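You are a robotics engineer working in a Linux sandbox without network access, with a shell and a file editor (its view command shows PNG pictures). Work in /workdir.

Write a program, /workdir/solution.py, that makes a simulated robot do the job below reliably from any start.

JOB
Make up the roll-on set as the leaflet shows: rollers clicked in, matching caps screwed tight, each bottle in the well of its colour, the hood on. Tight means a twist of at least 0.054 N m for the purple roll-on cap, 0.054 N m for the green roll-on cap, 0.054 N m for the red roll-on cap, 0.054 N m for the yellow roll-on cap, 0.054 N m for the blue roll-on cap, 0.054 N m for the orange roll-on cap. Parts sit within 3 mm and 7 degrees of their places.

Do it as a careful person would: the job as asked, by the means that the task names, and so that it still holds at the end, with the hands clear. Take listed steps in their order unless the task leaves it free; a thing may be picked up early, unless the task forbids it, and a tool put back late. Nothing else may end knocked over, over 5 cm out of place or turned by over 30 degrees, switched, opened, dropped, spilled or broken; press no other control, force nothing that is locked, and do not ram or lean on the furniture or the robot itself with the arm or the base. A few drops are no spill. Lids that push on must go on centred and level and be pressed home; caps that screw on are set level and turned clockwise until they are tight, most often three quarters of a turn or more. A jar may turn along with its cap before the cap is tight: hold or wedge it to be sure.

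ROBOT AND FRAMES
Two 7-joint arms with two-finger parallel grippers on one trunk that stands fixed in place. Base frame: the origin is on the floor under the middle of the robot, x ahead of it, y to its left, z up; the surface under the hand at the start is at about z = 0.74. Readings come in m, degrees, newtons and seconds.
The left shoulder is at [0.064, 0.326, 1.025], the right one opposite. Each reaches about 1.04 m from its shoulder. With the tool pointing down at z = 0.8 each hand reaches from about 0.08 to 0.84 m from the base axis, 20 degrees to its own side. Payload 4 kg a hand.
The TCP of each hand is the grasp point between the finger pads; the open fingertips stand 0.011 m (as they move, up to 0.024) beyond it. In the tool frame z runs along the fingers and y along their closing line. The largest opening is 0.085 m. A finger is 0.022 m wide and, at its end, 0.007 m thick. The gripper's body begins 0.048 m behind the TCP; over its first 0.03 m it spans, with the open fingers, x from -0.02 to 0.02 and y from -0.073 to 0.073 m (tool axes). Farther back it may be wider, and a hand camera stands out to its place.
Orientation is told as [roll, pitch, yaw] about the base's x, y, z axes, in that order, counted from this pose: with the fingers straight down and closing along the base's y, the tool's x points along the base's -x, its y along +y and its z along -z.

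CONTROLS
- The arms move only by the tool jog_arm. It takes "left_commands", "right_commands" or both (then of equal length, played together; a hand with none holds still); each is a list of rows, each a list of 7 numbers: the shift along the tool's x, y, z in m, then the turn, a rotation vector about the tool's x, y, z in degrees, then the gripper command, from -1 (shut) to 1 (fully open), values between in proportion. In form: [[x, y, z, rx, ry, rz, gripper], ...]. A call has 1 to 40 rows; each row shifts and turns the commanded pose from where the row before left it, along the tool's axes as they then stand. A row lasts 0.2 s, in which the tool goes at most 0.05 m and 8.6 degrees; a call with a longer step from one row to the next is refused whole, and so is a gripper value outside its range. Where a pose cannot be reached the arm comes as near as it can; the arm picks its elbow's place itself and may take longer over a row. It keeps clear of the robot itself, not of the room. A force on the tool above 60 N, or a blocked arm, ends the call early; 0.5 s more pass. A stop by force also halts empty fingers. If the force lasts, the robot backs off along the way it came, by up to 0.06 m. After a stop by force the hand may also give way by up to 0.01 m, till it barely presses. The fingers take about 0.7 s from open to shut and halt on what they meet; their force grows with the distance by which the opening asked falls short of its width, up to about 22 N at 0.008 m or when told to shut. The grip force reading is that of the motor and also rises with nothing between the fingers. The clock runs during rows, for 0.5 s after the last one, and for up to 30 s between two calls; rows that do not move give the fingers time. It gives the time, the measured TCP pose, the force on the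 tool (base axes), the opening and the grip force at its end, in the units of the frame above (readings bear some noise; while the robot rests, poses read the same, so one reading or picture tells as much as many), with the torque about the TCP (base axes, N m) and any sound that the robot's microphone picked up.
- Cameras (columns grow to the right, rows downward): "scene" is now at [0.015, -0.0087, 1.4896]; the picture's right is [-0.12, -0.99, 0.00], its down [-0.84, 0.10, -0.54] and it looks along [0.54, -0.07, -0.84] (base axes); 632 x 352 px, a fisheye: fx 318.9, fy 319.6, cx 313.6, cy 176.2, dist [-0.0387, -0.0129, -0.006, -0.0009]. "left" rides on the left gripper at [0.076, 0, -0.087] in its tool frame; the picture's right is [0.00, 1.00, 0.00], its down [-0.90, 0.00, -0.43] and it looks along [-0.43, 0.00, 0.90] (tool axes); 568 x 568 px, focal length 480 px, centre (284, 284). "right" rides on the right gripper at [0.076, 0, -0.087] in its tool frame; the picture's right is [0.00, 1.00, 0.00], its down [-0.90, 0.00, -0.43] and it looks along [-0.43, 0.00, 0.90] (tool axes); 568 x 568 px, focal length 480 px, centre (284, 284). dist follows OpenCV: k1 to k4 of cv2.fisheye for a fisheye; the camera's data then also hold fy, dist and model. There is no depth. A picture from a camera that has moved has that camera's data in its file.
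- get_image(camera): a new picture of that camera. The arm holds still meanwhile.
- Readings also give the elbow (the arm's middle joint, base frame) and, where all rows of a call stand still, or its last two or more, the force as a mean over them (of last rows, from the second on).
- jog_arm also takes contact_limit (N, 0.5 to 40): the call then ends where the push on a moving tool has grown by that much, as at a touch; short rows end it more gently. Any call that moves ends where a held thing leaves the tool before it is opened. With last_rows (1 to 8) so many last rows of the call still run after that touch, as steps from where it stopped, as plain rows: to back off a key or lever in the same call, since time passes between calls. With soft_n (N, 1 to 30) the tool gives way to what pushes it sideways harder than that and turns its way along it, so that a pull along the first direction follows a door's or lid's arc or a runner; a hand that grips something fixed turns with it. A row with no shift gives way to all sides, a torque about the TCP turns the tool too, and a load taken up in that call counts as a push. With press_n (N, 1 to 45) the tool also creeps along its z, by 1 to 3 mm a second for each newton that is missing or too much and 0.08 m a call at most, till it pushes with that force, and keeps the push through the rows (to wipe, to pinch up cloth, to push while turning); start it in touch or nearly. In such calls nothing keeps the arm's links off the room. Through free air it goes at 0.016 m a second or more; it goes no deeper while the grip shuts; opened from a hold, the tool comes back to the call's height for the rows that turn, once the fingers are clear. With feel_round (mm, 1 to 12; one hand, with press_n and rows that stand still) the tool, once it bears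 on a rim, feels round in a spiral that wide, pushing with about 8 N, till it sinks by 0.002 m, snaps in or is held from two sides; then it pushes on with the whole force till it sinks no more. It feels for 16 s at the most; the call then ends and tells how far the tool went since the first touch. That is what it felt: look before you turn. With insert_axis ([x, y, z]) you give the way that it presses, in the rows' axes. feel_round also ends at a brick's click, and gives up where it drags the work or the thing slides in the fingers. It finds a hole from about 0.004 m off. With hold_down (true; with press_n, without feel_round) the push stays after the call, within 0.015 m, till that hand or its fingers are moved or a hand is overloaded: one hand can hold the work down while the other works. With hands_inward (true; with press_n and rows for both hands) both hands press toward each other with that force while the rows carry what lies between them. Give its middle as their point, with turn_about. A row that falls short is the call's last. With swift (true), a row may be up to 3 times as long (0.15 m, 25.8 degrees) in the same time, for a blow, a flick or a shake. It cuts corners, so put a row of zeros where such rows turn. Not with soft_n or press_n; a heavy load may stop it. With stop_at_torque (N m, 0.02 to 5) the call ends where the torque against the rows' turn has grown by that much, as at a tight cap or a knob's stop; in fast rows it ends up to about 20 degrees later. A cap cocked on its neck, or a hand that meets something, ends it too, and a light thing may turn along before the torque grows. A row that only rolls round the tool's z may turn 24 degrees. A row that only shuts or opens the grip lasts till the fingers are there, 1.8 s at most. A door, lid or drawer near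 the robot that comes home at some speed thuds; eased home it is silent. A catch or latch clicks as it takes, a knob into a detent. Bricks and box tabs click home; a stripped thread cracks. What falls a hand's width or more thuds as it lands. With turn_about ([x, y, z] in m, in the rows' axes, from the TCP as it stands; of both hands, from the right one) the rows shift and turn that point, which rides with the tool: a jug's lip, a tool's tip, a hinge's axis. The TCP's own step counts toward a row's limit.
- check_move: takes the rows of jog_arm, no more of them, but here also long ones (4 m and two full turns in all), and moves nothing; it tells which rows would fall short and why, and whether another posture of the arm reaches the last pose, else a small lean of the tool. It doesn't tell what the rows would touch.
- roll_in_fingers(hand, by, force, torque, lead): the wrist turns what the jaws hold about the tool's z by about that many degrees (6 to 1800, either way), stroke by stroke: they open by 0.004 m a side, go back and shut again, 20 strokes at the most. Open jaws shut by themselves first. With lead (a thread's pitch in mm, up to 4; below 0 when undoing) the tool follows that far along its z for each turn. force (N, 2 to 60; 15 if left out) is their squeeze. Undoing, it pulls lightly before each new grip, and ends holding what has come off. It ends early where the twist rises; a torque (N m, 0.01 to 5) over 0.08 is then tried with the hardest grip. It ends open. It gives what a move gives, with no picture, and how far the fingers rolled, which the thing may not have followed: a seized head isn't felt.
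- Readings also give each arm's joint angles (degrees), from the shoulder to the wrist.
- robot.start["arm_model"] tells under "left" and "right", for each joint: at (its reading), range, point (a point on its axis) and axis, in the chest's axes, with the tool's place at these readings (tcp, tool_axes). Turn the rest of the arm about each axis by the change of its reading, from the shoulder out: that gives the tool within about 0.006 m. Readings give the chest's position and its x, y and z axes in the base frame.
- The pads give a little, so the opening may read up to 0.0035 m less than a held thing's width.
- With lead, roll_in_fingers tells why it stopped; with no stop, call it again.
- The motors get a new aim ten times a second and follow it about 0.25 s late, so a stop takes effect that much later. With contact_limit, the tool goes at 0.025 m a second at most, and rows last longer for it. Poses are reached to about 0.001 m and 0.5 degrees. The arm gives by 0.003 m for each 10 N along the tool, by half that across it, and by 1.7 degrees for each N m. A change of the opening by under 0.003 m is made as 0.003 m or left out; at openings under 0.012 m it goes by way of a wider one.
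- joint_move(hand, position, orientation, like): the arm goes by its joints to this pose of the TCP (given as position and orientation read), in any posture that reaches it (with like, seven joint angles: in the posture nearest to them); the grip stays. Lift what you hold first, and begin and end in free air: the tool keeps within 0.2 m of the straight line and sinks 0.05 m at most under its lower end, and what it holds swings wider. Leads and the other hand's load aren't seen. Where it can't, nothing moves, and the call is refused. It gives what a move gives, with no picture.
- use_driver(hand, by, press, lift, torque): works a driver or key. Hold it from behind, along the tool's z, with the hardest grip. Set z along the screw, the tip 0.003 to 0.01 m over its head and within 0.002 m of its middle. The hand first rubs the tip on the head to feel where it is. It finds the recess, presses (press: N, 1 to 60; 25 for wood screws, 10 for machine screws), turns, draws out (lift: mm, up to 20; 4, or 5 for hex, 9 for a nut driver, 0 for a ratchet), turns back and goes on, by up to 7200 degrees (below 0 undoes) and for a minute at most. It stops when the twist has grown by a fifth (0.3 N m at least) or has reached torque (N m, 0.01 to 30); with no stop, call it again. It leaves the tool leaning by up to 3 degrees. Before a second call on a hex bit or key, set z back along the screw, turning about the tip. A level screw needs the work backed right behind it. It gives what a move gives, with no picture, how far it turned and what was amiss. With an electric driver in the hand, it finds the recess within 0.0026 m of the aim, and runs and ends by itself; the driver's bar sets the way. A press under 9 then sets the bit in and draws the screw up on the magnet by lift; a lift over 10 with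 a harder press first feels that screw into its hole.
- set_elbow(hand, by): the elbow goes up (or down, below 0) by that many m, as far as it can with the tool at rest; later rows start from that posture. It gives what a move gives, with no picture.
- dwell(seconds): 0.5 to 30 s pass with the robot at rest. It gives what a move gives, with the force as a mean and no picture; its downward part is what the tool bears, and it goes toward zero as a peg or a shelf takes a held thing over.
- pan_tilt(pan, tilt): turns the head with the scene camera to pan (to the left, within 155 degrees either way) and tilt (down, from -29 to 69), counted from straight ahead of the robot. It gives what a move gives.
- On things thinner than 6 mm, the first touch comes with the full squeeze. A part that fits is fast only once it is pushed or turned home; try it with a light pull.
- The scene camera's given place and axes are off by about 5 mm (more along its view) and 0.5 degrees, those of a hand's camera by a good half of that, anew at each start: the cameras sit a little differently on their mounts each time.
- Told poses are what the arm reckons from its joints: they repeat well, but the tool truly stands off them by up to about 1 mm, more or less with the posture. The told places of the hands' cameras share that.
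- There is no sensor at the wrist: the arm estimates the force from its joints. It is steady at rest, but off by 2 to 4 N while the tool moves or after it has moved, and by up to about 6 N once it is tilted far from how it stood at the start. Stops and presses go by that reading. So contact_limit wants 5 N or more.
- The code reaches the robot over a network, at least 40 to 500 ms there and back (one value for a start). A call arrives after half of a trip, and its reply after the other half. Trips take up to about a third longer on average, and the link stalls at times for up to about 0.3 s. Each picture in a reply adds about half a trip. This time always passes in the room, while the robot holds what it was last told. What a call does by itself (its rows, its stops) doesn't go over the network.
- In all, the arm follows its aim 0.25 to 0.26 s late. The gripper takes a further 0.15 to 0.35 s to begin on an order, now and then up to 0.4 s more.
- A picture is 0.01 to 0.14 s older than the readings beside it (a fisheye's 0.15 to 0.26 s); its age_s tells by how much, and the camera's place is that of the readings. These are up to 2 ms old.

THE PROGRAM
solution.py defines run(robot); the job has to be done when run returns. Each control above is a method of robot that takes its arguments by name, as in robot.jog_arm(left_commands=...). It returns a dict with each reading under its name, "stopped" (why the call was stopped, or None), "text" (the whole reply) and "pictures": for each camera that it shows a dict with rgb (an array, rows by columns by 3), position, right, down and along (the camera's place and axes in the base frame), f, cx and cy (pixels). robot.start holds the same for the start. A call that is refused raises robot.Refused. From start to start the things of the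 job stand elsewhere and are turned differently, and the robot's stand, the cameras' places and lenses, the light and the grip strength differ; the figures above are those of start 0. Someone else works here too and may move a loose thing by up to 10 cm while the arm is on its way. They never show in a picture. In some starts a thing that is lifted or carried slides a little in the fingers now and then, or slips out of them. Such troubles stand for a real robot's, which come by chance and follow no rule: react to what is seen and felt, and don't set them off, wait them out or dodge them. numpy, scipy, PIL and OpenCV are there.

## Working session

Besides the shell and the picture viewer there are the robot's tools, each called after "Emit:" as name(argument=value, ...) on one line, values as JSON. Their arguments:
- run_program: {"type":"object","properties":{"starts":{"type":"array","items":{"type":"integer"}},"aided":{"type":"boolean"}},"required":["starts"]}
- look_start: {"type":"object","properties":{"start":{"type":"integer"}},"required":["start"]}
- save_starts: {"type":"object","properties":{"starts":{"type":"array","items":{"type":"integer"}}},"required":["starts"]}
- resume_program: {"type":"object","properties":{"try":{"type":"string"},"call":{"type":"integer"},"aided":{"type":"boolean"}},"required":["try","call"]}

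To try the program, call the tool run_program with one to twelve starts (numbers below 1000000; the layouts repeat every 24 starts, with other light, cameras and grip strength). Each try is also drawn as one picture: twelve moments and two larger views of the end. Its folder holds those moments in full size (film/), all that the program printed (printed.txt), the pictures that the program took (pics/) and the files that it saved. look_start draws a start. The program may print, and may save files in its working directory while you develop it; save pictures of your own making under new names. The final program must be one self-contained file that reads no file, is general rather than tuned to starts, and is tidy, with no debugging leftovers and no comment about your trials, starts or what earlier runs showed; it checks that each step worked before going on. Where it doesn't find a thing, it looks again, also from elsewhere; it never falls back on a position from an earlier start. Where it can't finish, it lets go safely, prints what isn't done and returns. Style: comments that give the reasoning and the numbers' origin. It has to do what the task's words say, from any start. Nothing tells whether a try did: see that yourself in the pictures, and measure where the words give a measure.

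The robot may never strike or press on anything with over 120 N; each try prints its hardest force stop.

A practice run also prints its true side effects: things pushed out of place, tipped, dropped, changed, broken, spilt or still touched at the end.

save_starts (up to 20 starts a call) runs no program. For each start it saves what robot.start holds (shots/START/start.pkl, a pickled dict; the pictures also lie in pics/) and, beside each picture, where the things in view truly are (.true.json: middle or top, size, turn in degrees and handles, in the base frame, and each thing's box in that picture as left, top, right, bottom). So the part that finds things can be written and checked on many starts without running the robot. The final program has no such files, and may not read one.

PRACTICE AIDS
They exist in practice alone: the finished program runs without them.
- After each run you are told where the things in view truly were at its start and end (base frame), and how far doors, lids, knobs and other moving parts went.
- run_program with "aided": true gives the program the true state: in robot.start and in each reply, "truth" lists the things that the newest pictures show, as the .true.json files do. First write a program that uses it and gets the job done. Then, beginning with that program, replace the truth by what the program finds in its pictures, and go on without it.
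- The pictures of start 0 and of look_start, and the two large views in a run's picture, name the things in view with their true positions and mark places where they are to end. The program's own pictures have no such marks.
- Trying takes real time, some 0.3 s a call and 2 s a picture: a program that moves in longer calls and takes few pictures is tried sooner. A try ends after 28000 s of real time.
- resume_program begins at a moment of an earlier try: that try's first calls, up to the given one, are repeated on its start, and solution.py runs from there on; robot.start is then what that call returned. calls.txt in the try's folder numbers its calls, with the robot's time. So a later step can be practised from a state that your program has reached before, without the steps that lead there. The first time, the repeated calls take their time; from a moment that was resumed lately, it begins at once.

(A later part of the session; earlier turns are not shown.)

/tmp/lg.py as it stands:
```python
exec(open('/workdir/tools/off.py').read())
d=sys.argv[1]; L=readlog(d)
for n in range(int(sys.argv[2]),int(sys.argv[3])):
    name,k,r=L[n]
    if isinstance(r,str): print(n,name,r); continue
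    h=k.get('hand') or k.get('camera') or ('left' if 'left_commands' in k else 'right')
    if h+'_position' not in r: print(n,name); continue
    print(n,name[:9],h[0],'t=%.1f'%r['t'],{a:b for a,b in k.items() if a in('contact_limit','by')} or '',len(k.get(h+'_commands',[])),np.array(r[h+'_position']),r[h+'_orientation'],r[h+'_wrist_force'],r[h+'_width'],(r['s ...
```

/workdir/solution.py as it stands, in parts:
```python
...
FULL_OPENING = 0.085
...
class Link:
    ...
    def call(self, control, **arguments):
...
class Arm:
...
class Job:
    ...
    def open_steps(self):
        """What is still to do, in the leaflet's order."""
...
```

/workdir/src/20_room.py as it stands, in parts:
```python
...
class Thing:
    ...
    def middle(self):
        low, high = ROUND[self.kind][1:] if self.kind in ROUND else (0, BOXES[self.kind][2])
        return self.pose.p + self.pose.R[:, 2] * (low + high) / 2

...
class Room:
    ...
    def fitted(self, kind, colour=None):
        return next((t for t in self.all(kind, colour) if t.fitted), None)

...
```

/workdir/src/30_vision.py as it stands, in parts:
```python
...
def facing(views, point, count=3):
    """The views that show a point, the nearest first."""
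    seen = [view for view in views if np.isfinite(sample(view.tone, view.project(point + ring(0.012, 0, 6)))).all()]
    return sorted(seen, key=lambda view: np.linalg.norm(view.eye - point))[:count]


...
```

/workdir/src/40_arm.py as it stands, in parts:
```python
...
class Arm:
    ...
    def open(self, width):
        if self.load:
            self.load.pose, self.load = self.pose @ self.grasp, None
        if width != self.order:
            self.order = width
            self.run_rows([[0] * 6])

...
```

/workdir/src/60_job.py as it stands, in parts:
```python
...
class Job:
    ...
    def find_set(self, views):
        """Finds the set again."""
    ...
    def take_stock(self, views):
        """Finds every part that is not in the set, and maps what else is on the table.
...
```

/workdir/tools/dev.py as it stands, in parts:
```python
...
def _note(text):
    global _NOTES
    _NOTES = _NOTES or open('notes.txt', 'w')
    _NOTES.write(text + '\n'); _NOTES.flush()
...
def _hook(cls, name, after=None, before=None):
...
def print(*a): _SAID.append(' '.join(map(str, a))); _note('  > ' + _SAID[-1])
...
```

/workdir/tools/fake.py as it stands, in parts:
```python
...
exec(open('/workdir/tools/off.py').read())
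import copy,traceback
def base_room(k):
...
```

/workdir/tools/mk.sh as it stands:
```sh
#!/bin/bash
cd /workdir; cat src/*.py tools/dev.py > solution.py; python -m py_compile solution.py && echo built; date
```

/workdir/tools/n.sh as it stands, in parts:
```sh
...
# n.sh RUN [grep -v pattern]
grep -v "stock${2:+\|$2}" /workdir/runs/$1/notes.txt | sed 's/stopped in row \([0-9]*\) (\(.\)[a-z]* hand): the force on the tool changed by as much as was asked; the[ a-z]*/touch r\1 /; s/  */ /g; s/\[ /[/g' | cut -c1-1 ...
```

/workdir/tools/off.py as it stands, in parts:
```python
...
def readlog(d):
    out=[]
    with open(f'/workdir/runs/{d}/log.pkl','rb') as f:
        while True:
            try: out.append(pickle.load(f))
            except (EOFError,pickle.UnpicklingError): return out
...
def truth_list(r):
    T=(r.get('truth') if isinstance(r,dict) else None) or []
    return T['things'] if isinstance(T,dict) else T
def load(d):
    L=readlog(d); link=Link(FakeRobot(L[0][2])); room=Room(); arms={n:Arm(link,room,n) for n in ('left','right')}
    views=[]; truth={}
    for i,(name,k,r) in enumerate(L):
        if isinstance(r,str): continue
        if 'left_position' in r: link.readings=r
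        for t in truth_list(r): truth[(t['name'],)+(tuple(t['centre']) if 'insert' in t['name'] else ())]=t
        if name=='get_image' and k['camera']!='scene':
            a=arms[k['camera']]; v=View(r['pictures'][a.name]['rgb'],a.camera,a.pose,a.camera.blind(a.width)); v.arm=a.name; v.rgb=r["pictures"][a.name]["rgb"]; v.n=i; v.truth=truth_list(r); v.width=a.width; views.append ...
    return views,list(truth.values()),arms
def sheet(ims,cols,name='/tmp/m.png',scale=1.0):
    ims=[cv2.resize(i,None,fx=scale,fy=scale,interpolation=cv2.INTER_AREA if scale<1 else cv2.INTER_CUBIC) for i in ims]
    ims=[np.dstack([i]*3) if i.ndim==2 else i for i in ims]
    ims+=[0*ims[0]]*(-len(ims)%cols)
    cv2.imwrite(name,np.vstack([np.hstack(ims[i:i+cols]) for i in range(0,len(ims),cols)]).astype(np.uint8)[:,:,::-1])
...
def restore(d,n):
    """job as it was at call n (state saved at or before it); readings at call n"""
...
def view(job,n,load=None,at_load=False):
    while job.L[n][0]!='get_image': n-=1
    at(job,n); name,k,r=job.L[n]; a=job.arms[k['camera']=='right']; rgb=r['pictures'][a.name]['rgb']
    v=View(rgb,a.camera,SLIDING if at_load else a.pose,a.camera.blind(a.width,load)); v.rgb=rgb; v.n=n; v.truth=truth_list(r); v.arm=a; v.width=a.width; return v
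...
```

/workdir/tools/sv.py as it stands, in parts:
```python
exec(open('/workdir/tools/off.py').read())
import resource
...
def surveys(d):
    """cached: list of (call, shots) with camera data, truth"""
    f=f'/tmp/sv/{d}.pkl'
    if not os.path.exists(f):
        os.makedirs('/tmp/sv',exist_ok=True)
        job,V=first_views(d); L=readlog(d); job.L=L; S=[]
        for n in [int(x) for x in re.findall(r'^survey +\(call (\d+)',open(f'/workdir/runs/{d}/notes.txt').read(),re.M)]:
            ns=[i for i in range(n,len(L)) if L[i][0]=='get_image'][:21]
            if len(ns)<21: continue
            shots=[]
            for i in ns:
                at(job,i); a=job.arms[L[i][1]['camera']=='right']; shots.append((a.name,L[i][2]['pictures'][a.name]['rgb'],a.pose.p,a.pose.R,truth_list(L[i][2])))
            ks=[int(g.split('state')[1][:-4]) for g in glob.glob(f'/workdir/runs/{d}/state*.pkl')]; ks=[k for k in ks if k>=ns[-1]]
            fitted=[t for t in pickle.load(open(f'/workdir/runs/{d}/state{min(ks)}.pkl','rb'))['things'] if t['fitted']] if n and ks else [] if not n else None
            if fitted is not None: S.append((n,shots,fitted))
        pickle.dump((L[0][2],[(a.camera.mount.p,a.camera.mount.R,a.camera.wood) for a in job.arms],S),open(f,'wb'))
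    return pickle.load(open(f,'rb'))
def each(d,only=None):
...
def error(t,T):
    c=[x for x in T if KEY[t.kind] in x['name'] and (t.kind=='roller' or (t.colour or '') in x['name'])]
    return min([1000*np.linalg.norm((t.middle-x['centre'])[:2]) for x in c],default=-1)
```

```bash
cd /workdir; export OMP_NUM_THREADS=1; cat > /tmp/b5.py <<'EOF'
exec(open('/workdir/tools/sv.py').read())
for a in sys.argv[1:]:
    d,*ns=a.split(':')
    for n,job,V,T in each(d,[int(x) for x in ns] or None):
        t0=time.process_time(); job.shake=2.0*(n>0)
        if job.room.fitted('plinth'): job.find_set(V)
        job.take_stock(V)
        bad=[(str(t),round(float(error(t,T)),1),np.round(t.middle[:2],3).tolist()) for t in job.room.things if error(t,T)>3 or error(t,T)<0 and not t.fitted]
        print(d,n,len(job.room.things),'%.0fs'%(time.process_time()-t0),bad,'UP',[str(t) for t in job.room.things if t.kind in('roller','cap') and not t.fitted and not t.lies],flush=True)
EOF
(timeout 570 python /tmp/b5.py 028_start22:0:792:881 028_start29:0:390:585:718:804 028_start26:0:442:520 028_start21:0 028_start23:0 028_start17:0 > /tmp/o1.txt 2>&1 &
timeout 570 python /tmp/b5.py 022_start1:0 022_start11:0 022_start2:0 022_start3:0 022_start4:0 022_start6:0 022_start8:0 022_start9:0 023_start0:0 026_start12:0 026_start13:0 026_start14:0 026_start15:0 026_start16:0 > /tmp/o2.txt 2>&1; wait); cat /tmp/o1.txt /tmp/o2.txt
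```

```text
028_start22 0 21 42s [('blue cap', -1.0, [0.788, -0.284])] UP []
028_start22 792 21 24s [('blue cap', -1.0, [0.788, -0.284])] UP ['roller']
028_start22 881 21 23s [('red cap', -1.0, [0.604, -0.096]), ('yellow cap', -1.0, [0.533, -0.258]), ('blue cap', -1.0, [0.788, -0.284]), ('orange cap', -1.0, [0.597, 0.359])] UP ['roller']
028_start29 0 21 42s [('green cap', -1.0, [0.611, 0.406])] UP []
028_start29 390 21 25s [] UP ['roller']
028_start29 585 21 24s [] UP ['roller']
028_start29 718 21 24s [] UP ['roller']
028_start29 804 21 38s [('green cap', -1.0, [0.611, 0.406]), ('yellow cap', -1.0, [0.485, -0.26]), ('blue cap', -1.0, [0.543, -0.18]), ('orange cap', -1.0, [0.653, 0.161])] UP ['roller']
028_start26 0 21 72s [] UP []
028_start26 442 21 59s [('yellow cap', -1.0, [0.773, -0.21])] UP []
028_start26 520 21 45s [] UP []
028_start21 0 21 53s [] UP []
028_start23 0 21 50s [('blue cap', -1.0, [0.736, -0.196])] UP []
022_start1 0 21 43s [] UP []
022_start11 0 21 41s [] UP []
022_start2 0 21 42s [('yellow cap', -1.0, [0.774, -0.209]), ('orange cap', -1.0, [0.464, -0.036])] UP []
022_start3 0 20 42s [] UP []
022_start4 0 20 41s [('blue cap', -1.0, [0.331, -0.253]), ('orange cap', -1.0, [0.53, 0.097])] UP []
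022_start6 0 21 64s [] UP []
022_start8 0 21 74s [] UP []
022_start9 0 21 61s [] UP []
023_start0 0 21 52s [] UP []
026_start12 0 21 50s [] UP []
```

```bash
cd /workdir; export OMP_NUM_THREADS=1; cat > /tmp/pm.py <<'EOF'
exec(open('/workdir/tools/off.py').read())
import re
for d in sys.argv[1:]:
    L=readlog(d); steps=[(int(m[2]),m[1]) for m in re.finditer(r'^(\w+ [\w ]*?) +\(call (\d+)',open(f'/workdir/runs/{d}/notes.txt').read(),re.M)]
    last=None; out=[]; first=None
    for n,(name,k,r) in enumerate(L):
        if name not in('get_image','start'): continue
        t=[t for t in truth_list(r) if 'plinth' in t['name']]
        if not t: continue
        p=np.r_[1000*np.array(t[0]['centre'][:2]),t[0]['yaw']]
        if first is None: first=p
        if last is not None and abs(p-last[1]).max()>0.5:
            ss=[s for i,(c,s) in enumerate(steps) if c<n and (i+1==len(steps) or steps[i+1][0]>last[0])]
            out.append('%d:%s %s'%(n,ss[0].replace('None',''),(p-last[1]).round().astype(int).tolist()))
        last=(n,p)
    print(d,'total',(last[1]-first).round(),'|',' ; '.join(out))
EOF
python /tmp/pm.py 027_start1 027_start15 027_start18 027_start19 027_start20 026_start12 026_start13 026_start14 026_start16 028_start17 028_start23 028_start26 028_start22
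```

```text
027_start1 total [ 3. -1. -1.] | 139:fit block  [1, 0, 0] ; 240:fit bottle red [1, 0, 0] ; 718:fit roller orange [1, 0, 0] ; 1144:fit cap orange [-1, 0, -1] ; 1177:tighten cap purple [0, -1, 0] ; 1201:tighten cap purple [0, 1, 0] ; 1313:tighten cap yellow [1, 0, 0] ; 1343:tighten cap yellow [0, -1, 0] ; 1375:tighten cap blue [0, 1, 0] ; 1390:tighten cap blue [0, -1, 0]
027_start15 total [2. 2. 0.] | 130:fit block  [1, 0, 0] ; 165:fit bottle purple [0, 1, 0] ; 193:fit bottle green [0, -1, 0] ; 225:fit bottle red [0, 1, 0] ; 402:fit bottle orange [0, -1, 0] ; 450:fit roller purple [0, 1, 0] ; 508:fit roller green [1, 0, 0] ; 817:fit cap green [-1, 0, 0] ; 910:fit cap yellow [1, 0, 0] ; 1014:tighten cap purple [0, 1, 0]
027_start18 total [ 1. -1.  0.] | 245:fit bottle red [0, -1, 0] ; 528:fit roller yellow [1, 0, 0]
027_start19 total [2. 0. 0.] | 140:fit block  [0, 1, 0] ; 297:fit bottle blue [1, 0, 0] ; 379:fit roller purple [0, -1, 0] ; 432:fit roller green [0, 1, 0] ; 722:fit roller blue [0, -1, 0] ; 793:fit roller orange [1, 1, 0] ; 886:fit cap green [0, -1, 0] ; 1016:fit cap blue [0, 1, 0] ; 1064:fit cap orange [0, -1, 0] ; 1381:tighten cap yellow [-1, 0, 0] ; 1396:tighten cap yellow [1, 0, 0]
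027_start20 total [13. -2. -1.] | 213:fit bottle red [1, 0, 0] ; 304:fit bottle orange [0, -1, 0] ; 686:fit cap purple [1, 0, 0] ; 732:fit cap green [1, 0, -1] ; 939:fit cap orange [-1, 0, 0] ; 1325:tighten cap red [4, -1, -1] ; 1340:tighten cap red [0, 1, 0] ; 1376:tighten cap yellow [4, 0, 0] ; 1391:tighten cap yellow [0, -1, 0] ; 1427:tighten cap blue [2, 0, 1] ; 1480:tighten cap orange [3, 0, 1] ; 1516:tighten cap orange [-2, 0, -1]
026_start12 total [1. 0. 0.] | 130:fit block  [1, 0, 0] ; 225:fit bottle red [-1, -1, 0] ; 417:fit roller green [1, 0, 0] ; 1133:tighten cap purple [1, 0, 0] ; 1385:tighten cap orange [-1, 1, 0]
026_start13 total [4. 0. 0.] | 124:fit block  [1, 0, 1] ; 358:fit bottle blue [-1, 0, 0] ; 391:fit bottle orange [1, 0, 0] ; 444:fit roller purple [0, -1, 0] ; 491:fit roller green [0, 1, 0] ; 537:fit roller red [0, 0, -1] ; 587:fit roller yellow [0, 0, 1] ; 730:fit cap purple [2, 0, -1] ; 1085:tighten cap purple [1, 0, 0] ; 1117:tighten cap green [-1, 0, 0] ; 1181:tighten cap red [0, 1, 0] ; 1198:tighten cap yellow [0, -1, 0] ; 1228:tighten cap yellow [1, 0, 0]
026_start14 total [ 2. -1.  0.] | 129:fit block  [1, 0, -1] ; 505:fit roller green [1, 0, 0] ; 1038:tighten cap purple [0, 0, 1] ; 1094:tighten cap green [-1, 0, 0] ; 1126:tighten cap red [0, -1, 0] ; 1188:tighten cap yellow [0, 1, 0] ; 1203:tighten cap yellow [0, -1, 0] ; 1285:tighten cap orange [1, 0, 0]
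026_start16 total [1. 1. 0.] | 130:fit block  [1, 1, 0] ; 249:fit bottle yellow [0, -1, 0] ; 412:fit roller green [1, 0, 0] ; 584:fit roller blue [0, 1, 0] ; 1033:tighten cap green [-1, 0, 0] ; 1048:tighten cap green [1, -1, 0] ; 1081:tighten cap red [0, 1, 0] ; 1136:tighten cap yellow [0, -1, 0] ; 1185:tighten cap blue [0, 1, 0] ; 1217:tighten cap orange [-1, 0, 0]
028_start17 total [2. 6. 1.] | 235:fit block  [0, 5, 0] ; 349:fit block  [1, 0, 0] ; 865:fit roller red [1, 1, 0] ; 1083:fit cap purple [0, 1, 0] ; 1282:fit cap red [-1, 0, 1] ; 1483:tighten cap purple [1, 0, -1] ; 1546:tighten cap green [-1, -1, 1] ; 1561:tighten cap green [0, 0, -1] ; 1580:tighten cap red [0, 0, 1] ; 1595:tighten cap red [0, 0, -1] ; 1610:tighten cap red [1, 0, 0] ; 1627:tighten cap yellow [0, 0, 1] ; 1725:tighten cap orange [1, 0, 0] ; 1791:fit hood  [-1, 0, 0]
028_start23 total [ 3. -3.  0.] | 243:fit block  [0, -2, 1] ; 366:fit block  [0, 0, -1] ; 758:fit roller purple [1, 0, 0] ; 1267:fit cap purple [1, 0, 0] ; 1709:tighten cap red [1, 0, 0] ; 1757:tighten cap yellow [1, 0, 0] ; 1922:fit hood  [0, -1, 0] ; 2021:fit hood  [-1, 0, 0]
028_start26 total [ 0. -1.  1.] | 254:fit block  [0, -2, 0] ; 389:fit block  [0, 1, 0] ; 421:fit bottle purple [0, -1, 0] ; 1650:fit roller orange [1, 0, 0] ; 1764:fit cap green [-2, 1, 1] ; 2045:fit cap blue [1, 0, 0] ; 2085:fit cap orange [1, 0, 0] ; 2117:tighten cap purple [-1, 0, 0]
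028_start22 total [3. 4. 0.] | 257:fit block  [0, 3, 0] ; 715:fit roller purple [1, 0, 0] ; 1377:press roller red [1, 0, 0] ; 1568:press roller red [1, 1, 0]
```

View /workdir/start0/pics/000_scene.png

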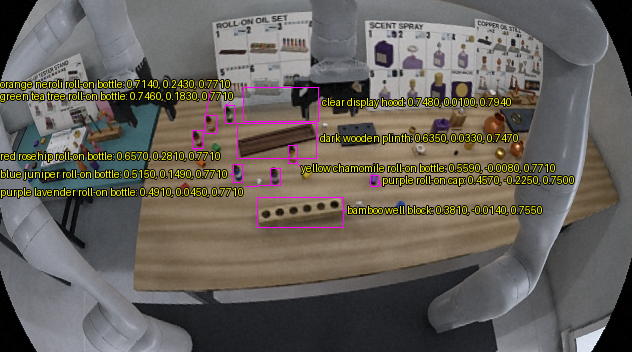

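```bash
cd /workdir; cat > tools/mode_drop.py <<'EOF'


# ---- development only: let go of parts in mid-air, to practise the recovery
_D = dict(left=None, rng=None, done=set())
_P = dict(block=1.0, bottle=0.4, roller=0.3, cap=0.25, hood=0.8)
def _armed(job, r, plan):
    if _D['rng'] is None: _D['rng'] = np.random.default_rng(int(abs(REC.start['left_position'][0] * 1e4 + REC.start['right_position'][1] * 1e6)))
    key = job.open_steps()[0], plan.thing.kind
    _D['left'] = None
    if r and key not in _D['done'] and not plan.aside:
        _D['done'].add(key)
        if _D['rng'].random() < _P[plan.thing.kind]: _D['left'] = int(_D['rng'].integers(2 if plan.thing.kind == 'block' else 1, 3 if plan.thing.kind == 'hood' else 4))
_hook(Job, 'pick_up', _armed)
_rr = Arm.run_rows
def _rows(self, rows, **options):
    if self.load and _D['left'] is not None and len(rows) >= 3:
        _D['left'] -= 1
        if _D['left'] <= 0:
            _D['left'] = None
            _note('  INDUCED DROP [%d] %s at %s' % (REC.n, self.load, np.round(1000 * (self.pose @ self.grasp).p)))
            g = 2 * (self.width + 0.014) / FULL_OPENING - 1
            self.link.call('jog_arm', **{self.name + '_commands': [[float(v) for v in r] + [g] for r in rows] + [[0] * 6 + [g]] * 3})
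            return _rr(self, [[0] * 6])
    return _rr(self, rows, **options)
Arm.run_rows = _rows
def _skip(job, kind, colour): job.room.fitted(kind, colour).fast = True
Job.tighten = _skip
EOF
cat >> tools/dev.py <<'EOF'
_hm = hue_match
def hue_match(v, t):
    r = _hm(v, t); _note('  hood sees %.2f' % r); return r
EOF
sh tools/mk.sh; cat tools/mode_drop.py >> solution.py; python -c "import solution"; rm -rf runs/01[0-4]_* runs/00*_start*/pics; (OMP_NUM_THREADS=1 timeout 550 python tools/fake.py 5) 2>&1 | tail -3
```

```text
built
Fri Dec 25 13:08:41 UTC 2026
AttributeError: 'DV' object has no attribute 'tone'

5 set(0.63,0.00) FAIL 55s 1031 aside: roller>red cap> worst 5.5 fit cap red | arms 0.028 tighten purple  
```

```bash
cd /workdir; sed -i "s/^import copy,traceback/import copy,traceback\nhue_match=lambda *a: 1.0/" tools/fake.py; (OMP_NUM_THREADS=1 timeout 550 python tools/fake.py 5) 2>&1 | tail -3
```

```text
5 set(0.63,0.00) OK 57s 1043 aside: roller>red cap> worst 5.5 fit cap red | arms 0.028 tighten purple  
```

Emit:
run_program(starts=[27,28,31,33,34,35], aided=true)

```text
start 27: the program ran to its end; ended at 1200 s after 550 calls; force stops 0; side effects: none; picture: runs/029_start27/film.png
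truly, at the start (base frame, m): dark wooden plinth middle [0.641, -0.084, 0.747], turned -79.0 degrees; bamboo well block middle [0.539, -0.087, 0.755], turned -87.0 degrees; purple lavender roll-on bottle middle [0.368, -0.074, 0.771], turned -47.0 degrees; green tea tree roll-on bottle middle [0.509, 0.168, 0.771], turned 168.0 degrees; red rosehip roll-on bottle middle [0.589, 0.187, 0.771], turned 16.0 degrees; yellow chamomile roll-on bottle middle [0.648, 0.114, 0.771], turned 118.0 degrees; blue juniper roll-on bottle middle [0.55, 0.055, 0.771], turned -49.0 degrees; orange neroli roll-on bottle middle [0.476, -0.04, 0.771], turned 123.0 degrees; clear display hood middle [0.75, -0.08, 0.794], turned -93.0 degrees; white roller insert middle [0.757, -0.283, 0.746], turned 41.0 degrees; white roller insert middle [0.534, -0.256, 0.746], turned -123.0 degrees; white roller insert middle [0.433, -0.21, 0.746], turned -79.0 degrees; white roller insert middle [0.476, -0.191, 0.746], turned -44.0 degrees; white roller insert middle [0.726, -0.232, 0.746], turned -35.0 degrees; purple roll-on cap middle [0.664, -0.421, 0.75], turned -4.0 degrees; green roll-on cap middle [0.43, 0.188, 0.75], turned 28.0 degrees
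truly, at the end (base frame, m): dark wooden plinth middle [0.64, -0.084, 0.747], turned -79.0 degrees; bamboo well block middle [0.708, -0.082, 0.766], turned -90.0 degrees; purple lavender roll-on bottle middle [0.368, -0.074, 0.771], turned -47.0 degrees; green tea tree roll-on bottle middle [0.509, 0.168, 0.771], turned 168.0 degrees; red rosehip roll-on bottle middle [0.589, 0.187, 0.771], turned 16.0 degrees; yellow chamomile roll-on bottle middle [0.648, 0.114, 0.771], turned 118.0 degrees; blue juniper roll-on bottle middle [0.55, 0.055, 0.771], turned -49.0 degrees; orange neroli roll-on bottle middle [0.476, -0.04, 0.771], turned 123.0 degrees; clear display hood middle [0.753, -0.08, 0.794], turned -91.0 degrees; purple roll-on cap middle [0.664, -0.421, 0.75], turned -4.0 degrees; green roll-on cap middle [0.43, 0.188, 0.75], turned 28.0 degrees; red roll-on cap middle [0.479, -0.146, 0.75], turned -76.0 degrees; yellow roll-on cap middle [0.451, -0.097, 0.75], turned 85.0 degrees; blue roll-on cap middle [0.431, -0.167, 0.75], turned -23.0 degrees; orange roll-on cap middle [0.375, 0.011, 0.75], turned 179.0 degrees; white neck ring middle [0.545, -0.495, 0.756], turned -90.0 degrees
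calls 550 | the right hand met something; looking ag | the block slipped out of the fingers; lo | the block is not where it was; looking a | the block is not where it was; looking a | the block is not where it was; looking a | the left hand did not arrive; looking ag | not done: fit the block

start 28: the program ran to its end; ended at 4094 s after 1902 calls; force stops 0; side effects: none; picture: runs/029_start28/film.png
truly, at the start (base frame, m): dark wooden plinth middle [0.605, -0.086, 0.747], turned -88.0 degrees; bamboo well block middle [0.395, -0.168, 0.755], turned 2.0 degrees; purple lavender roll-on bottle middle [0.619, 0.159, 0.771], turned 136.0 degrees; green tea tree roll-on bottle middle [0.374, -0.058, 0.771], turned 89.0 degrees; red rosehip roll-on bottle middle [0.623, 0.282, 0.771], turned 73.0 degrees; yellow chamomile roll-on bottle middle [0.632, 0.062, 0.771], turned 67.0 degrees; blue juniper roll-on bottle middle [0.652, 0.204, 0.771], turned -118.0 degrees; orange neroli roll-on bottle middle [0.529, -0.028, 0.771], turned 85.0 degrees; clear display hood middle [0.744, -0.092, 0.794], turned -87.0 degrees; white roller insert middle [0.465, -0.25, 0.746], turned -154.0 degrees; white roller insert middle [0.668, -0.221, 0.747], turned -153.0 degrees; white roller insert middle [0.681, -0.15, 0.746], turned 22.0 degrees; white roller insert middle [0.77, -0.285, 0.746], turned -160.0 degrees; white roller insert middle [0.523, -0.216, 0.746], turned 164.0 degrees; white roller insert middle [0.674, -0.075, 0.746], turned 118.0 degrees; purple roll-on cap middle [0.482, -0.29, 0.75], turned 84.0 degrees
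truly, at the end (base frame, m): dark wooden plinth middle [0.597, -0.086, 0.747], turned -89.0 degrees; bamboo well block middle [0.597, -0.086, 0.762], turned -89.0 degrees; purple lavender roll-on bottle middle [0.596, 0.001, 0.788], turned -120.0 degrees; green tea tree roll-on bottle middle [0.596, -0.034, 0.788], turned 136.0 degrees; red rosehip roll-on bottle middle [0.596, -0.069, 0.788], turned 164.0 degrees; yellow chamomile roll-on bottle middle [0.597, -0.104, 0.788], turned 163.0 degrees; blue juniper roll-on bottle middle [0.598, -0.139, 0.788], turned -161.0 degrees; orange neroli roll-on bottle middle [0.598, -0.174, 0.788], turned 175.0 degrees; clear display hood middle [0.36, 0.199, 0.794], turned 45.0 degrees; white roller insert middle [0.596, -0.034, 0.821], turned -165.0 degrees; purple roll-on cap middle [0.596, 0.001, 0.827], turned -178.0 degrees; green roll-on cap middle [0.461, 0.199, 0.753], turned 15.0 degrees; red roll-on cap middle [0.399, 0.092, 0.75], turned -11.0 degrees; yellow roll-on cap middle [0.531, -0.102, 0.75], turned 127.0 degrees; blue roll-on cap middle [0.332, -0.253, 0.75], turned 31.0 degrees; orange roll-on cap middle [0.529, 0.096, 0.75], turned 152.0 degrees
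calls 1902 | the right hand met something; looking ag | the block slipped out of the fingers; lo | the green bottle slipped out of the fing | the roller slipped out of the fingers; l | the roller slipped out of the fingers; l | the roller slipped out of the fingers; l | not done: fit the green cap

start 31: the program ran to its end; ended at 1630 s after 775 calls; force stops 0; side effects: none; picture: runs/029_start31/film.png
truly, at the start (base frame, m): dark wooden plinth middle [0.625, 0.01, 0.747], turned -90.0 degrees; bamboo well block middle [0.45, -0.048, 0.755], turned -167.0 degrees; purple lavender roll-on bottle middle [0.6, 0.323, 0.771], turned 164.0 degrees; green tea tree roll-on bottle middle [0.695, -0.073, 0.771], turned 147.0 degrees; red rosehip roll-on bottle middle [0.614, 0.163, 0.771], turned -48.0 degrees; yellow chamomile roll-on bottle middle [0.414, 0.051, 0.771], turned -115.0 degrees; blue juniper roll-on bottle middle [0.629, 0.209, 0.771], turned 81.0 degrees; orange neroli roll-on bottle middle [0.464, 0.05, 0.771], turned 137.0 degrees; clear display hood middle [0.752, 0.058, 0.794], turned -88.0 degrees; white roller insert middle [0.687, -0.01, 0.746], turned 35.0 degrees; white roller insert middle [0.567, -0.31, 0.746], turned -131.0 degrees; white roller insert middle [0.755, -0.153, 0.746], turned 38.0 degrees; white roller insert middle [0.559, 0.109, 0.746], turned 173.0 degrees; white roller insert middle [0.54, 0.037, 0.746], turned 159.0 degrees; white roller insert middle [0.754, -0.071, 0.747], turned 93.0 degrees; purple roll-on cap middle [0.433, -0.345, 0.75], turned -95.0 degrees
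truly, at the end (base frame, m): dark wooden plinth middle [0.621, 0.01, 0.747], turned -90.0 degrees; bamboo well block middle [0.622, 0.011, 0.762], turned -90.0 degrees; purple lavender roll-on bottle middle [0.622, 0.099, 0.788], turned -157.0 degrees; green tea tree roll-on bottle middle [0.738, -0.086, 0.75], turned -107.0 degrees; red rosehip roll-on bottle middle [0.614, 0.163, 0.771], turned -48.0 degrees; yellow chamomile roll-on bottle middle [0.414, 0.051, 0.771], turned -115.0 degrees; blue juniper roll-on bottle middle [0.629, 0.209, 0.771], turned 81.0 degrees; orange neroli roll-on bottle middle [0.464, 0.05, 0.771], turned 137.0 degrees; clear display hood middle [0.362, 0.318, 0.794], turned 44.0 degrees; white roller insert middle [0.723, -0.035, 0.747], turned -34.0 degrees; white roller insert middle [0.755, -0.153, 0.746], turned 38.0 degrees; white roller insert middle [0.559, 0.109, 0.746], turned 173.0 degrees; white roller insert middle [0.54, 0.037, 0.746], turned 159.0 degrees; white roller insert middle [0.754, -0.071, 0.747], turned 93.0 degrees; purple roll-on cap middle [0.433, -0.345, 0.75], turned -95.0 degrees; green roll-on cap middle [0.654, 0.376, 0.75], turned 83.0 degrees
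calls 775 | the block slipped out of the fingers; lo | the purple bottle slipped out of the fin | no hand can bring the green bottle to it | no hand can bring the green bottle to it | no hand can bring the green bottle to it | no hand can bring the green bottle to it | not done: fit the green bottle

start 33: the program ran to its end; ended at 1076 s after 528 calls; force stops 0; side effects: none; picture: runs/029_start33/film.png
truly, at the start (base frame, m): dark wooden plinth middle [0.626, -0.159, 0.747], turned -87.0 degrees; bamboo well block middle [0.475, 0.045, 0.755], turned 176.0 degrees; purple lavender roll-on bottle middle [0.726, -0.123, 0.771], turned 121.0 degrees; green tea tree roll-on bottle middle [0.743, 0.099, 0.771], turned 149.0 degrees; red rosehip roll-on bottle middle [0.644, 0.103, 0.771], turned -143.0 degrees; yellow chamomile roll-on bottle middle [0.533, -0.104, 0.771], turned -41.0 degrees; blue juniper roll-on bottle middle [0.689, 0.067, 0.771], turned 147.0 degrees; orange neroli roll-on bottle middle [0.746, -0.007, 0.771], turned -83.0 degrees; clear display hood middle [0.407, -0.252, 0.794], turned -87.0 degrees; white roller insert middle [0.753, -0.222, 0.746], turned 123.0 degrees; white roller insert middle [0.751, -0.315, 0.746], turned -170.0 degrees; white roller insert middle [0.465, -0.021, 0.746], turned 124.0 degrees; white roller insert middle [0.733, -0.37, 0.746], turned 176.0 degrees; white roller insert middle [0.709, -0.278, 0.746], turned 82.0 degrees; purple roll-on cap middle [0.696, -0.229, 0.75], turned 102.0 degrees; green roll-on cap middle [0.492, 0.156, 0.75], turned -81.0 degrees
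truly, at the end (base frame, m): dark wooden plinth middle [0.626, -0.159, 0.747], turned -87.0 degrees; bamboo well block middle [0.56, -0.161, 0.759], turned -87.0 degrees; purple lavender roll-on bottle middle [0.726, -0.123, 0.771], turned 121.0 degrees; green tea tree roll-on bottle middle [0.743, 0.099, 0.771], turned 149.0 degrees; red rosehip roll-on bottle middle [0.644, 0.103, 0.771], turned -143.0 degrees; yellow chamomile roll-on bottle middle [0.53, -0.104, 0.771], turned -42.0 degrees; blue juniper roll-on bottle middle [0.689, 0.067, 0.771], turned 147.0 degrees; orange neroli roll-on bottle middle [0.746, -0.007, 0.771], turned -83.0 degrees; clear display hood middle [0.407, -0.252, 0.794], turned -87.0 degrees; white roller insert middle [0.714, -0.065, 0.746], turned 123.0 degrees; purple roll-on cap middle [0.696, -0.229, 0.75], turned 102.0 degrees; green roll-on cap middle [0.492, 0.156, 0.75], turned -81.0 degrees; red roll-on cap middle [0.64, 0.021, 0.75], turned -26.0 degrees; yellow roll-on cap middle [0.545, -0.39, 0.75], turned 117.0 degrees; blue roll-on cap middle [0.573, -0.453, 0.75], turned 19.0 degrees; orange roll-on cap middle [0.652, 0.235, 0.75], turned -163.0 degrees
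calls 528 | the block slipped out of the fingers; lo | the right hand has no room to look; look | the block is not where it was; looking a | the block is not where it was; looking a | no hand can bring the block to its place | the block is not where it was; looking a | not done: fit the block

start 34: the program ran to its end; ended at 1309 s after 549 calls; force stops 0; side effects: none; picture: runs/029_start34/film.png
truly, at the start (base frame, m): dark wooden plinth middle [0.625, -0.09, 0.747], turned -90.0 degrees; bamboo well block middle [0.525, -0.09, 0.755], turned -90.0 degrees; purple lavender roll-on bottle middle [0.764, 0.15, 0.771], turned 81.0 degrees; green tea tree roll-on bottle middle [0.387, 0.221, 0.771], turned -139.0 degrees; red rosehip roll-on bottle middle [0.599, 0.202, 0.771], turned 25.0 degrees; yellow chamomile roll-on bottle middle [0.379, 0.012, 0.771], turned -26.0 degrees; blue juniper roll-on bottle middle [0.684, -0.071, 0.771], turned -7.0 degrees; orange neroli roll-on bottle middle [0.454, -0.029, 0.771], turned 35.0 degrees; clear display hood middle [0.735, -0.09, 0.794], turned -90.0 degrees; white roller insert middle [0.571, -0.111, 0.746], turned 95.0 degrees; white roller insert middle [0.706, -0.262, 0.746], turned 65.0 degrees; white roller insert middle [0.58, -0.243, 0.746], turned -141.0 degrees; white roller insert middle [0.669, -0.444, 0.746], turned 61.0 degrees; white roller insert middle [0.531, -0.444, 0.746], turned 175.0 degrees; purple roll-on cap middle [0.447, -0.107, 0.75], turned -22.0 degrees; green roll-on cap middle [0.473, 0.026, 0.75], turned -89.0 degrees
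truly, at the end (base frame, m): dark wooden plinth middle [0.624, -0.09, 0.747], turned -90.0 degrees; bamboo well block middle [0.668, -0.133, 0.77], turned -70.0 degrees; purple lavender roll-on bottle middle [0.764, 0.15, 0.771], turned 81.0 degrees; green tea tree roll-on bottle middle [0.387, 0.221, 0.771], turned -139.0 degrees; red rosehip roll-on bottle middle [0.599, 0.202, 0.771], turned 25.0 degrees; yellow chamomile roll-on bottle middle [0.379, 0.012, 0.771], turned -26.0 degrees; blue juniper roll-on bottle middle [0.684, -0.071, 0.771], turned -8.0 degrees; orange neroli roll-on bottle middle [0.454, -0.029, 0.771], turned 35.0 degrees; clear display hood middle [0.735, -0.09, 0.794], turned -90.0 degrees; white roller insert middle [0.571, -0.111, 0.746], turned 95.0 degrees; white roller insert middle [0.531, -0.444, 0.746], turned 175.0 degrees; purple roll-on cap middle [0.447, -0.107, 0.75], turned -22.0 degrees; green roll-on cap middle [0.473, 0.026, 0.75], turned -89.0 degrees; red roll-on cap middle [0.713, 0.283, 0.75], turned -55.0 degrees; yellow roll-on cap middle [0.536, -0.241, 0.75], turned 83.0 degrees; blue roll-on cap middle [0.366, -0.183, 0.75], turned 106.0 degrees
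calls 549 | the right hand met something; looking ag | the block slipped out of the fingers; lo | the block is not where it was; looking a | the block is not where it was; looking a | the block is not where it was; looking a | the block is not where it was; looking a | not done: fit the block

start 35: the program ran to its end; ended at 2397 s after 1284 calls; force stops 0; side effects: none; picture: runs/029_start35/film.png
truly, at the start (base frame, m): dark wooden plinth middle [0.672, -0.123, 0.747], turned -93.0 degrees; bamboo well block middle [0.582, -0.193, 0.755], turned 83.0 degrees; purple lavender roll-on bottle middle [0.528, -0.007, 0.771], turned 135.0 degrees; green tea tree roll-on bottle middle [0.474, -0.128, 0.771], turned 43.0 degrees; red rosehip roll-on bottle middle [0.456, -0.014, 0.771], turned 146.0 degrees; yellow chamomile roll-on bottle middle [0.709, 0.113, 0.771], turned 113.0 degrees; blue juniper roll-on bottle middle [0.565, 0.136, 0.771], turned 18.0 degrees; orange neroli roll-on bottle middle [0.703, 0.156, 0.771], turned -8.0 degrees; clear display hood middle [0.762, -0.135, 0.794], turned -86.0 degrees; white roller insert middle [0.78, -0.318, 0.746], turned -49.0 degrees; white roller insert middle [0.492, -0.078, 0.746], turned -31.0 degrees; white roller insert middle [0.557, -0.335, 0.746], turned 19.0 degrees; white roller insert middle [0.435, -0.387, 0.746], turned 94.0 degrees; purple roll-on cap middle [0.615, -0.467, 0.75], turned -103.0 degrees; green roll-on cap middle [0.649, 0.08, 0.75], turned -49.0 degrees; red roll-on cap middle [0.635, 0.129, 0.75], turned 8.0 degrees
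truly, at the end (base frame, m): dark wooden plinth middle [0.671, -0.153, 0.747], turned -93.0 degrees; bamboo well block middle [0.671, -0.154, 0.762], turned -93.0 degrees; purple lavender roll-on bottle middle [0.677, -0.031, 0.77], turned 147.0 degrees; green tea tree roll-on bottle middle [0.675, -0.066, 0.788], turned 130.0 degrees; red rosehip roll-on bottle middle [0.673, -0.101, 0.788], turned -128.0 degrees; yellow chamomile roll-on bottle middle [0.671, -0.136, 0.788], turned -95.0 degrees; blue juniper roll-on bottle middle [0.669, -0.171, 0.788], turned 105.0 degrees; orange neroli roll-on bottle middle [0.668, -0.206, 0.788], turned -78.0 degrees; clear display hood middle [0.762, -0.135, 0.794], turned -86.0 degrees; white roller insert middle [0.58, -0.05, 0.746], turned -121.0 degrees; white roller insert middle [0.557, -0.335, 0.746], turned 19.0 degrees; white roller insert middle [0.435, -0.387, 0.746], turned 94.0 degrees; purple roll-on cap middle [0.615, -0.467, 0.75], turned -103.0 degrees; green roll-on cap middle [0.649, 0.08, 0.75], turned -49.0 degrees; red roll-on cap middle [0.635, 0.129, 0.75], turned 8.0 degrees; yellow roll-on cap middle [0.37, -0.344, 0.75], turned -70.0 degrees
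calls 1284 | the block slipped out of the fingers; lo | the yellow bottle slipped out of the fin | the orange bottle slipped out of the fin | the fingers did not get the roller; look | the set is not where it was; looking aga | the set is not where it was; looking aga | not done: fit the purple roller
```

```bash
cd /workdir; for s in 27 28 31 33 34 35; do echo "== $s"; grep -E '!!|INDUCED|hood sees|ASIDE' runs/029_start$s/notes.txt | sed 's/np.float32//g; s/np.float64//g; s/array//g; s/ out of the fingers//' | cut -c1-130; done; for s in 27 28 34; do grep -B7 -m1 "met something" runs/029_start$s/notes.txt | cut -c1-200; done
```

```text
== 27
  !! [100] the right hand met something
  INDUCED DROP [210] block at [700. -73. 844.]
  !! [212] the block slipped
  !! [302] the block is not where it was
  plan ASIDE (0.52,0.28) block (0.220,-0.130) left (0, 0, 0) cost 1.5
  !! [387] the block is not where it was
  !! [465] the block is not where it was
  !! [546] the left hand did not arrive
== 28
  !! [104] the right hand met something
  INDUCED DROP [220] block at [667. -85. 840.]
  !! [222] the block slipped
  plan ASIDE (0.36,0.20) hood (0.745,-0.092) right (60, 10, 0) cost 1.3
  INDUCED DROP [429] green bottle at [561. -34. 862.]
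  !! [431] the green bottle slipped
  INDUCED DROP [686] roller at [ 700. -108.  777.]
  !! [688] the roller slipped
  INDUCED DROP [890] roller at [522. -34. 809.]
  !! [892] the roller slipped
  plan ASIDE (0.48,0.00) roller (0.771,-0.286) right (180, 0, 0) cost 4.7
  INDUCED DROP [1183] roller at [ 525. -139.  810.]
  !! [1185] the roller slipped
  plan ASIDE (0.52,0.20) roller (0.547,-0.185) right (18, 10, 0) cost 11.6
  !! [1288] the roller slipped
  plan ASIDE (0.52,0.20) green cap (0.739,0.094) left (0, 10, 0) cost 5.5
  INDUCED DROP [1514] green cap at [520. 201. 780.]
  !! [1516] the green cap slipped
  !! [1594] no hand can bring the green cap to its place
  !! [1671] no hand can bring the green cap to its place
  !! [1747] no hand can bring the green cap to its place
  !! [1822] no hand can bring the green cap to its place
  !! [1899] no hand can bring the green cap to its place
== 31
  INDUCED DROP [116] block at [685.  12. 838.]
  !! [118] the block slipped
  plan ASIDE (0.36,0.32) hood (0.753,0.059) left (90, 10, 0) cost 1.1
  INDUCED DROP [279] purple bottle at [600. 324. 770.]
  !! [281] the purple bottle slipped
  !! [389] no hand can bring the green bottle to its place
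  !! [468] no hand can bring the green bottle to its place
  !! [545] no hand can bring the green bottle to its place
  !! [621] no hand can bring the green bottle to its place
  !! [696] no hand can bring the green bottle to its place
  !! [772] no hand can bring the green bottle to its place
== 33
  INDUCED DROP [120] block at [ 567. -163.  840.]
  !! [122] the block slipped
  plan ASIDE (0.40,0.24) block (0.891,-0.542) right (0, 30, 0) cost 25.1
  !! [199] the right hand has no room to look
  plan ASIDE (0.36,0.04) block (0.535,-0.157) right (0, 10, 0) cost 0.9
  !! [282] the block is not where it was
  plan ASIDE (0.36,0.12) block (0.220,-0.035) left (0, 0, 0) cost 0.6
  !! [367] the block is not where it was
  !! [445] no hand can bring the block to its place
  !! [526] the block is not where it was
== 34
  !! [99] the right hand met something
  INDUCED DROP [214] block at [ 686. -116.  854.]
  !! [216] the block slipped
  !! [304] the block is not where it was
  plan ASIDE (0.40,-0.40) block (0.220,0.115) right (180, 10, 0) cost 1.0
  !! [386] the block is not where it was
  !! [464] the block is not where it was
  plan ASIDE (0.44,-0.40) block (0.220,0.160) right (0, 10, 0) cost 3.3
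  !! [546] the block is not where it was
== 35
  INDUCED DROP [106] block at [ 612. -138.  892.]
  !! [108] the block slipped
  plan ASIDE (0.40,0.16) block (0.654,-0.142) right (180, 0, 0) cost 0.2
  INDUCED DROP [280] purple bottle at [714. -36. 862.]
  INDUCED DROP [397] yellow bottle at [ 678. -180.  857.]
  !! [399] the yellow bottle slipped
  INDUCED DROP [560] orange bottle at [704. 157. 770.]
  !! [562] the orange bottle slipped
  !! [662] joint_move was refused: it found no way there; nothing moved
  !! [699] the fingers did not get the roller
  !! [809] the set is not where it was
  !! [925] the set is not where it was
  !! [1041] the set is not where it was
  !! [1150] joint_move was refused: it found no way there; nothing moved
  !! [1157] the set is not where it was
  !! [1160] joint_move was refused: it found no way there; nothing moved
  !! [1270] the set is not where it was
fit block None  (call 78, t=146, real 281, cpu 49)
  locate [84] block contrast 0.75 err [0.1 0.3 0.4] yaw -0.4 tilt 0
  align [89] moved [-0.1 -0.1  0.1] yaw 0.08 contrast 0.49 err [0.2 0.4 0.1] yaw 0.4 tilt 0
  plan block (0.539,-0.087) right (180, 0, 0) cost 0.0
  locate [95] block contrast 0.68 err [-0.2 -0.2  0.3] yaw -0.1 tilt 0
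     [98 jog_arm] stopped in row 6 (right hand): the force on the tool changed by as much as was asked; the   z=0.7895 F=[-1.0, -0.3, 4.7] 
     [99 jog_arm] stopped in row 3 (right hand): the force on the tool changed by as much as was asked; the   z=0.7896 F=[0.0, 0.5, 4.5] 
  !! [100] the right hand met something
fit block None  (call 76, t=157, real 263, cpu 46)
  locate [86] block contrast 0.79 err [ 0.2 -0.8  0.7] yaw 0.4 tilt 0
  align [93] moved [ 0.   0.4 -0. ] yaw 0.16 contrast 0.53 err [ 0.9 -0.5 -0. ] yaw -0.4 tilt 0
  plan block (0.395,-0.169) right (0, 0, 0) cost 0.0
  locate [99] block contrast 0.74 err [ 0.4 -0.9  0.2] yaw 0.4 tilt 0
     [102 jog_arm] stopped in row 6 (right hand): the force on the tool changed by as much as was asked; the   z=0.7898 F=[-1.8, -1.2, 1.8] 
     [103 jog_arm] stopped in row 3 (right hand): the force on the tool changed by as much as was asked; the   z=0.7898 F=[1.1, -0.6, 3.6] 
  !! [104] the right hand met something
fit block None  (call 77, t=164, real 297, cpu 48)
  locate [83] block contrast 0.78 err [ 0.2 -0.2 -0.1] yaw -0.0 tilt 0
  align [88] moved [-0.1  0.  -0.4] yaw -0.10 contrast 0.66 err [ 0.4 -0.1 -0.4] yaw 0.0 tilt 0
  plan block (0.525,-0.090) right (0, -20, 0) cost 2.8
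  locate [94] block contrast 0.59 err [ 0.4  0.1 -0.4] yaw -0.2 tilt 0
     [97 jog_arm] stopped in row 6 (right hand): the force on the tool changed by as much as was asked; the   z=0.7923 F=[0.2, -0.8, 2.9] 
     [98 jog_arm] stopped in row 3 (right hand): the force on the tool changed by as much as was asked; the   z=0.7924 F=[1.3, -0.7, 2.7] 
  !! [99] the right hand met something
```

```bash
cd /workdir; for s in 27 28 34; do grep -A22 -m1 "met something" runs/029_start$s/notes.txt | grep -E "stock|plan|locate" | cut -c1-130; done; python /tmp/lg.py 029_start27 95 103; cat > /tmp/dr.py <<'EOF'
exec(open('/workdir/tools/sv.py').read())
ims=[]
for d,n in (('029_start27',None),('029_start33',None),('029_start34',None),('029_start31',None)):
    L=readlog(d); job=restore(d,100); key='green tea' if d.endswith('31') else 'well block'
    c=[(i,t) for i,l in enumerate(L) if l[0]=='get_image' and i>len(L)-110 for t in truth_list(l[2]) if key in t['name']]
    p=np.array(c[-1][1]['centre']); print(d,c[-1][1])
    V=[view(job,i) for i,_ in c]; V=facing(V,p,2)
    ims+=[v.rgb for v in V]
sheet(ims,4,scale=0.65)
EOF
OMP_NUM_THREADS=1 python /tmp/dr.py | cut -c1-250
```

```text
  stock block(0.564,-0.134), hood(0.750,-0.079), purple cap(0.664,-0.421L), green cap(0.431,0.188L), red cap(0.479,-0.145L), yello
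  locate [183] block contrast 0.76 err [-0.6  0.3  0.3] yaw 0.0 tilt 0
  plan block (0.564,-0.134) right (180, 0, 0) cost 1.0
  locate [194] block contrast 0.65 err [-0.7 -0.3  0.3] yaw 0.1 tilt 0
  stock block(0.334,-0.123), hood(0.745,-0.092), purple cap(0.482,-0.290L), green cap(0.740,0.095L), red cap(0.399,0.092L), yellow
  locate [191] block contrast 0.80 err [ 0.1 -0.9  0.6] yaw -0.4 tilt 0
  plan block (0.333,-0.124) left (0, 0, 0) cost 0.7
  locate [205] block contrast 0.69 err [-0.2  0.1  0.2] yaw -0.6 tilt 0
  stock block(0.511,-0.062), hood(0.735,-0.090), purple cap(0.447,-0.107L), green cap(0.473,0.025L), red cap(0.713,0.282L), yellow
  locate [189] block contrast 0.77 err [ 0.9 -0.6  0.2] yaw 0.4 tilt 0
  plan block (0.512,-0.062) right (0, -20, 0) cost 4.4
  locate [200] block contrast 0.62 err [ 0.3 -0.  -0.3] yaw 0.2 tilt 0
95 get_image
96 jog_arm r t=216.4  4 [ 0.5379 -0.0862  0.8366] [0.0, 0.1, -87.3] [3.0, -0.4, 1.0] 0.0544  
97 jog_arm r t=217.5  2 [ 0.5392 -0.0871  0.8077] [0.0, 0.1, -87.3] [0.8, -1.0, 1.2] 0.0544  
98 jog_arm r t=219.5 {'contact_limit': 8} 6 [ 0.5402 -0.0872  0.7895] [0.8, 0.1, -86.9] [-1.0, -0.3, 4.7] 0.0544 stopped in row 6 (right hand): the force on the to 
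99 jog_arm r t=221.0 {'contact_limit': 8} 3 [ 0.5422 -0.0869  0.7896] [0.6, 0.1, -87.0] [0.0, 0.5, 4.5] 0.0544 stopped in row 3 (right hand): the force on the to 
100 jog_arm r t=222.2  2 [ 0.5388 -0.0869  0.8061] [0.0, 0.1, -87.0] [-0.6, -1.7, 2.2] 0.0544  
101 jog_arm r t=223.4  1 [ 0.5389 -0.0868  0.8062] [0.0, 0.1, -87.0] [-0.6, -1.7, 1.9] 0.0611  
102 jog_arm r t=225.4  6 [ 0.5391 -0.0869  0.8563] [0.0, 0.1, -87.0] [0.1, -0.3, 0.6] 0.0611  
029_start27 {'name': 'bamboo well block', 'centre': [0.708, -0.082, 0.766], 'size': [0.216, 0.038, 0.03], 'yaw': -90.0, 'tilt': 110, 'foot_top_z': [0.74, 0.791]}
029_start33 {'name': 'bamboo well block', 'centre': [0.56, -0.161, 0.759], 'size': [0.216, 0.038, 0.03], 'yaw': -87.0, 'tilt': 90, 'foot_top_z': [0.74, 0.778]}
029_start34 {'name': 'bamboo well block', 'centre': [0.668, -0.133, 0.77], 'size': [0.216, 0.038, 0.03], 'yaw': -70.0, 'tilt': 78, 'foot_top_z': [0.74, 0.801]}
029_start31 {'name': 'green tea tree roll-on bottle', 'centre': [0.738, -0.086, 0.75], 'size': [0.02, 0.02, 0.062], 'yaw': -107.0, 'tilt': 90, 'foot_top_z': [0.738, 0.762]}
```

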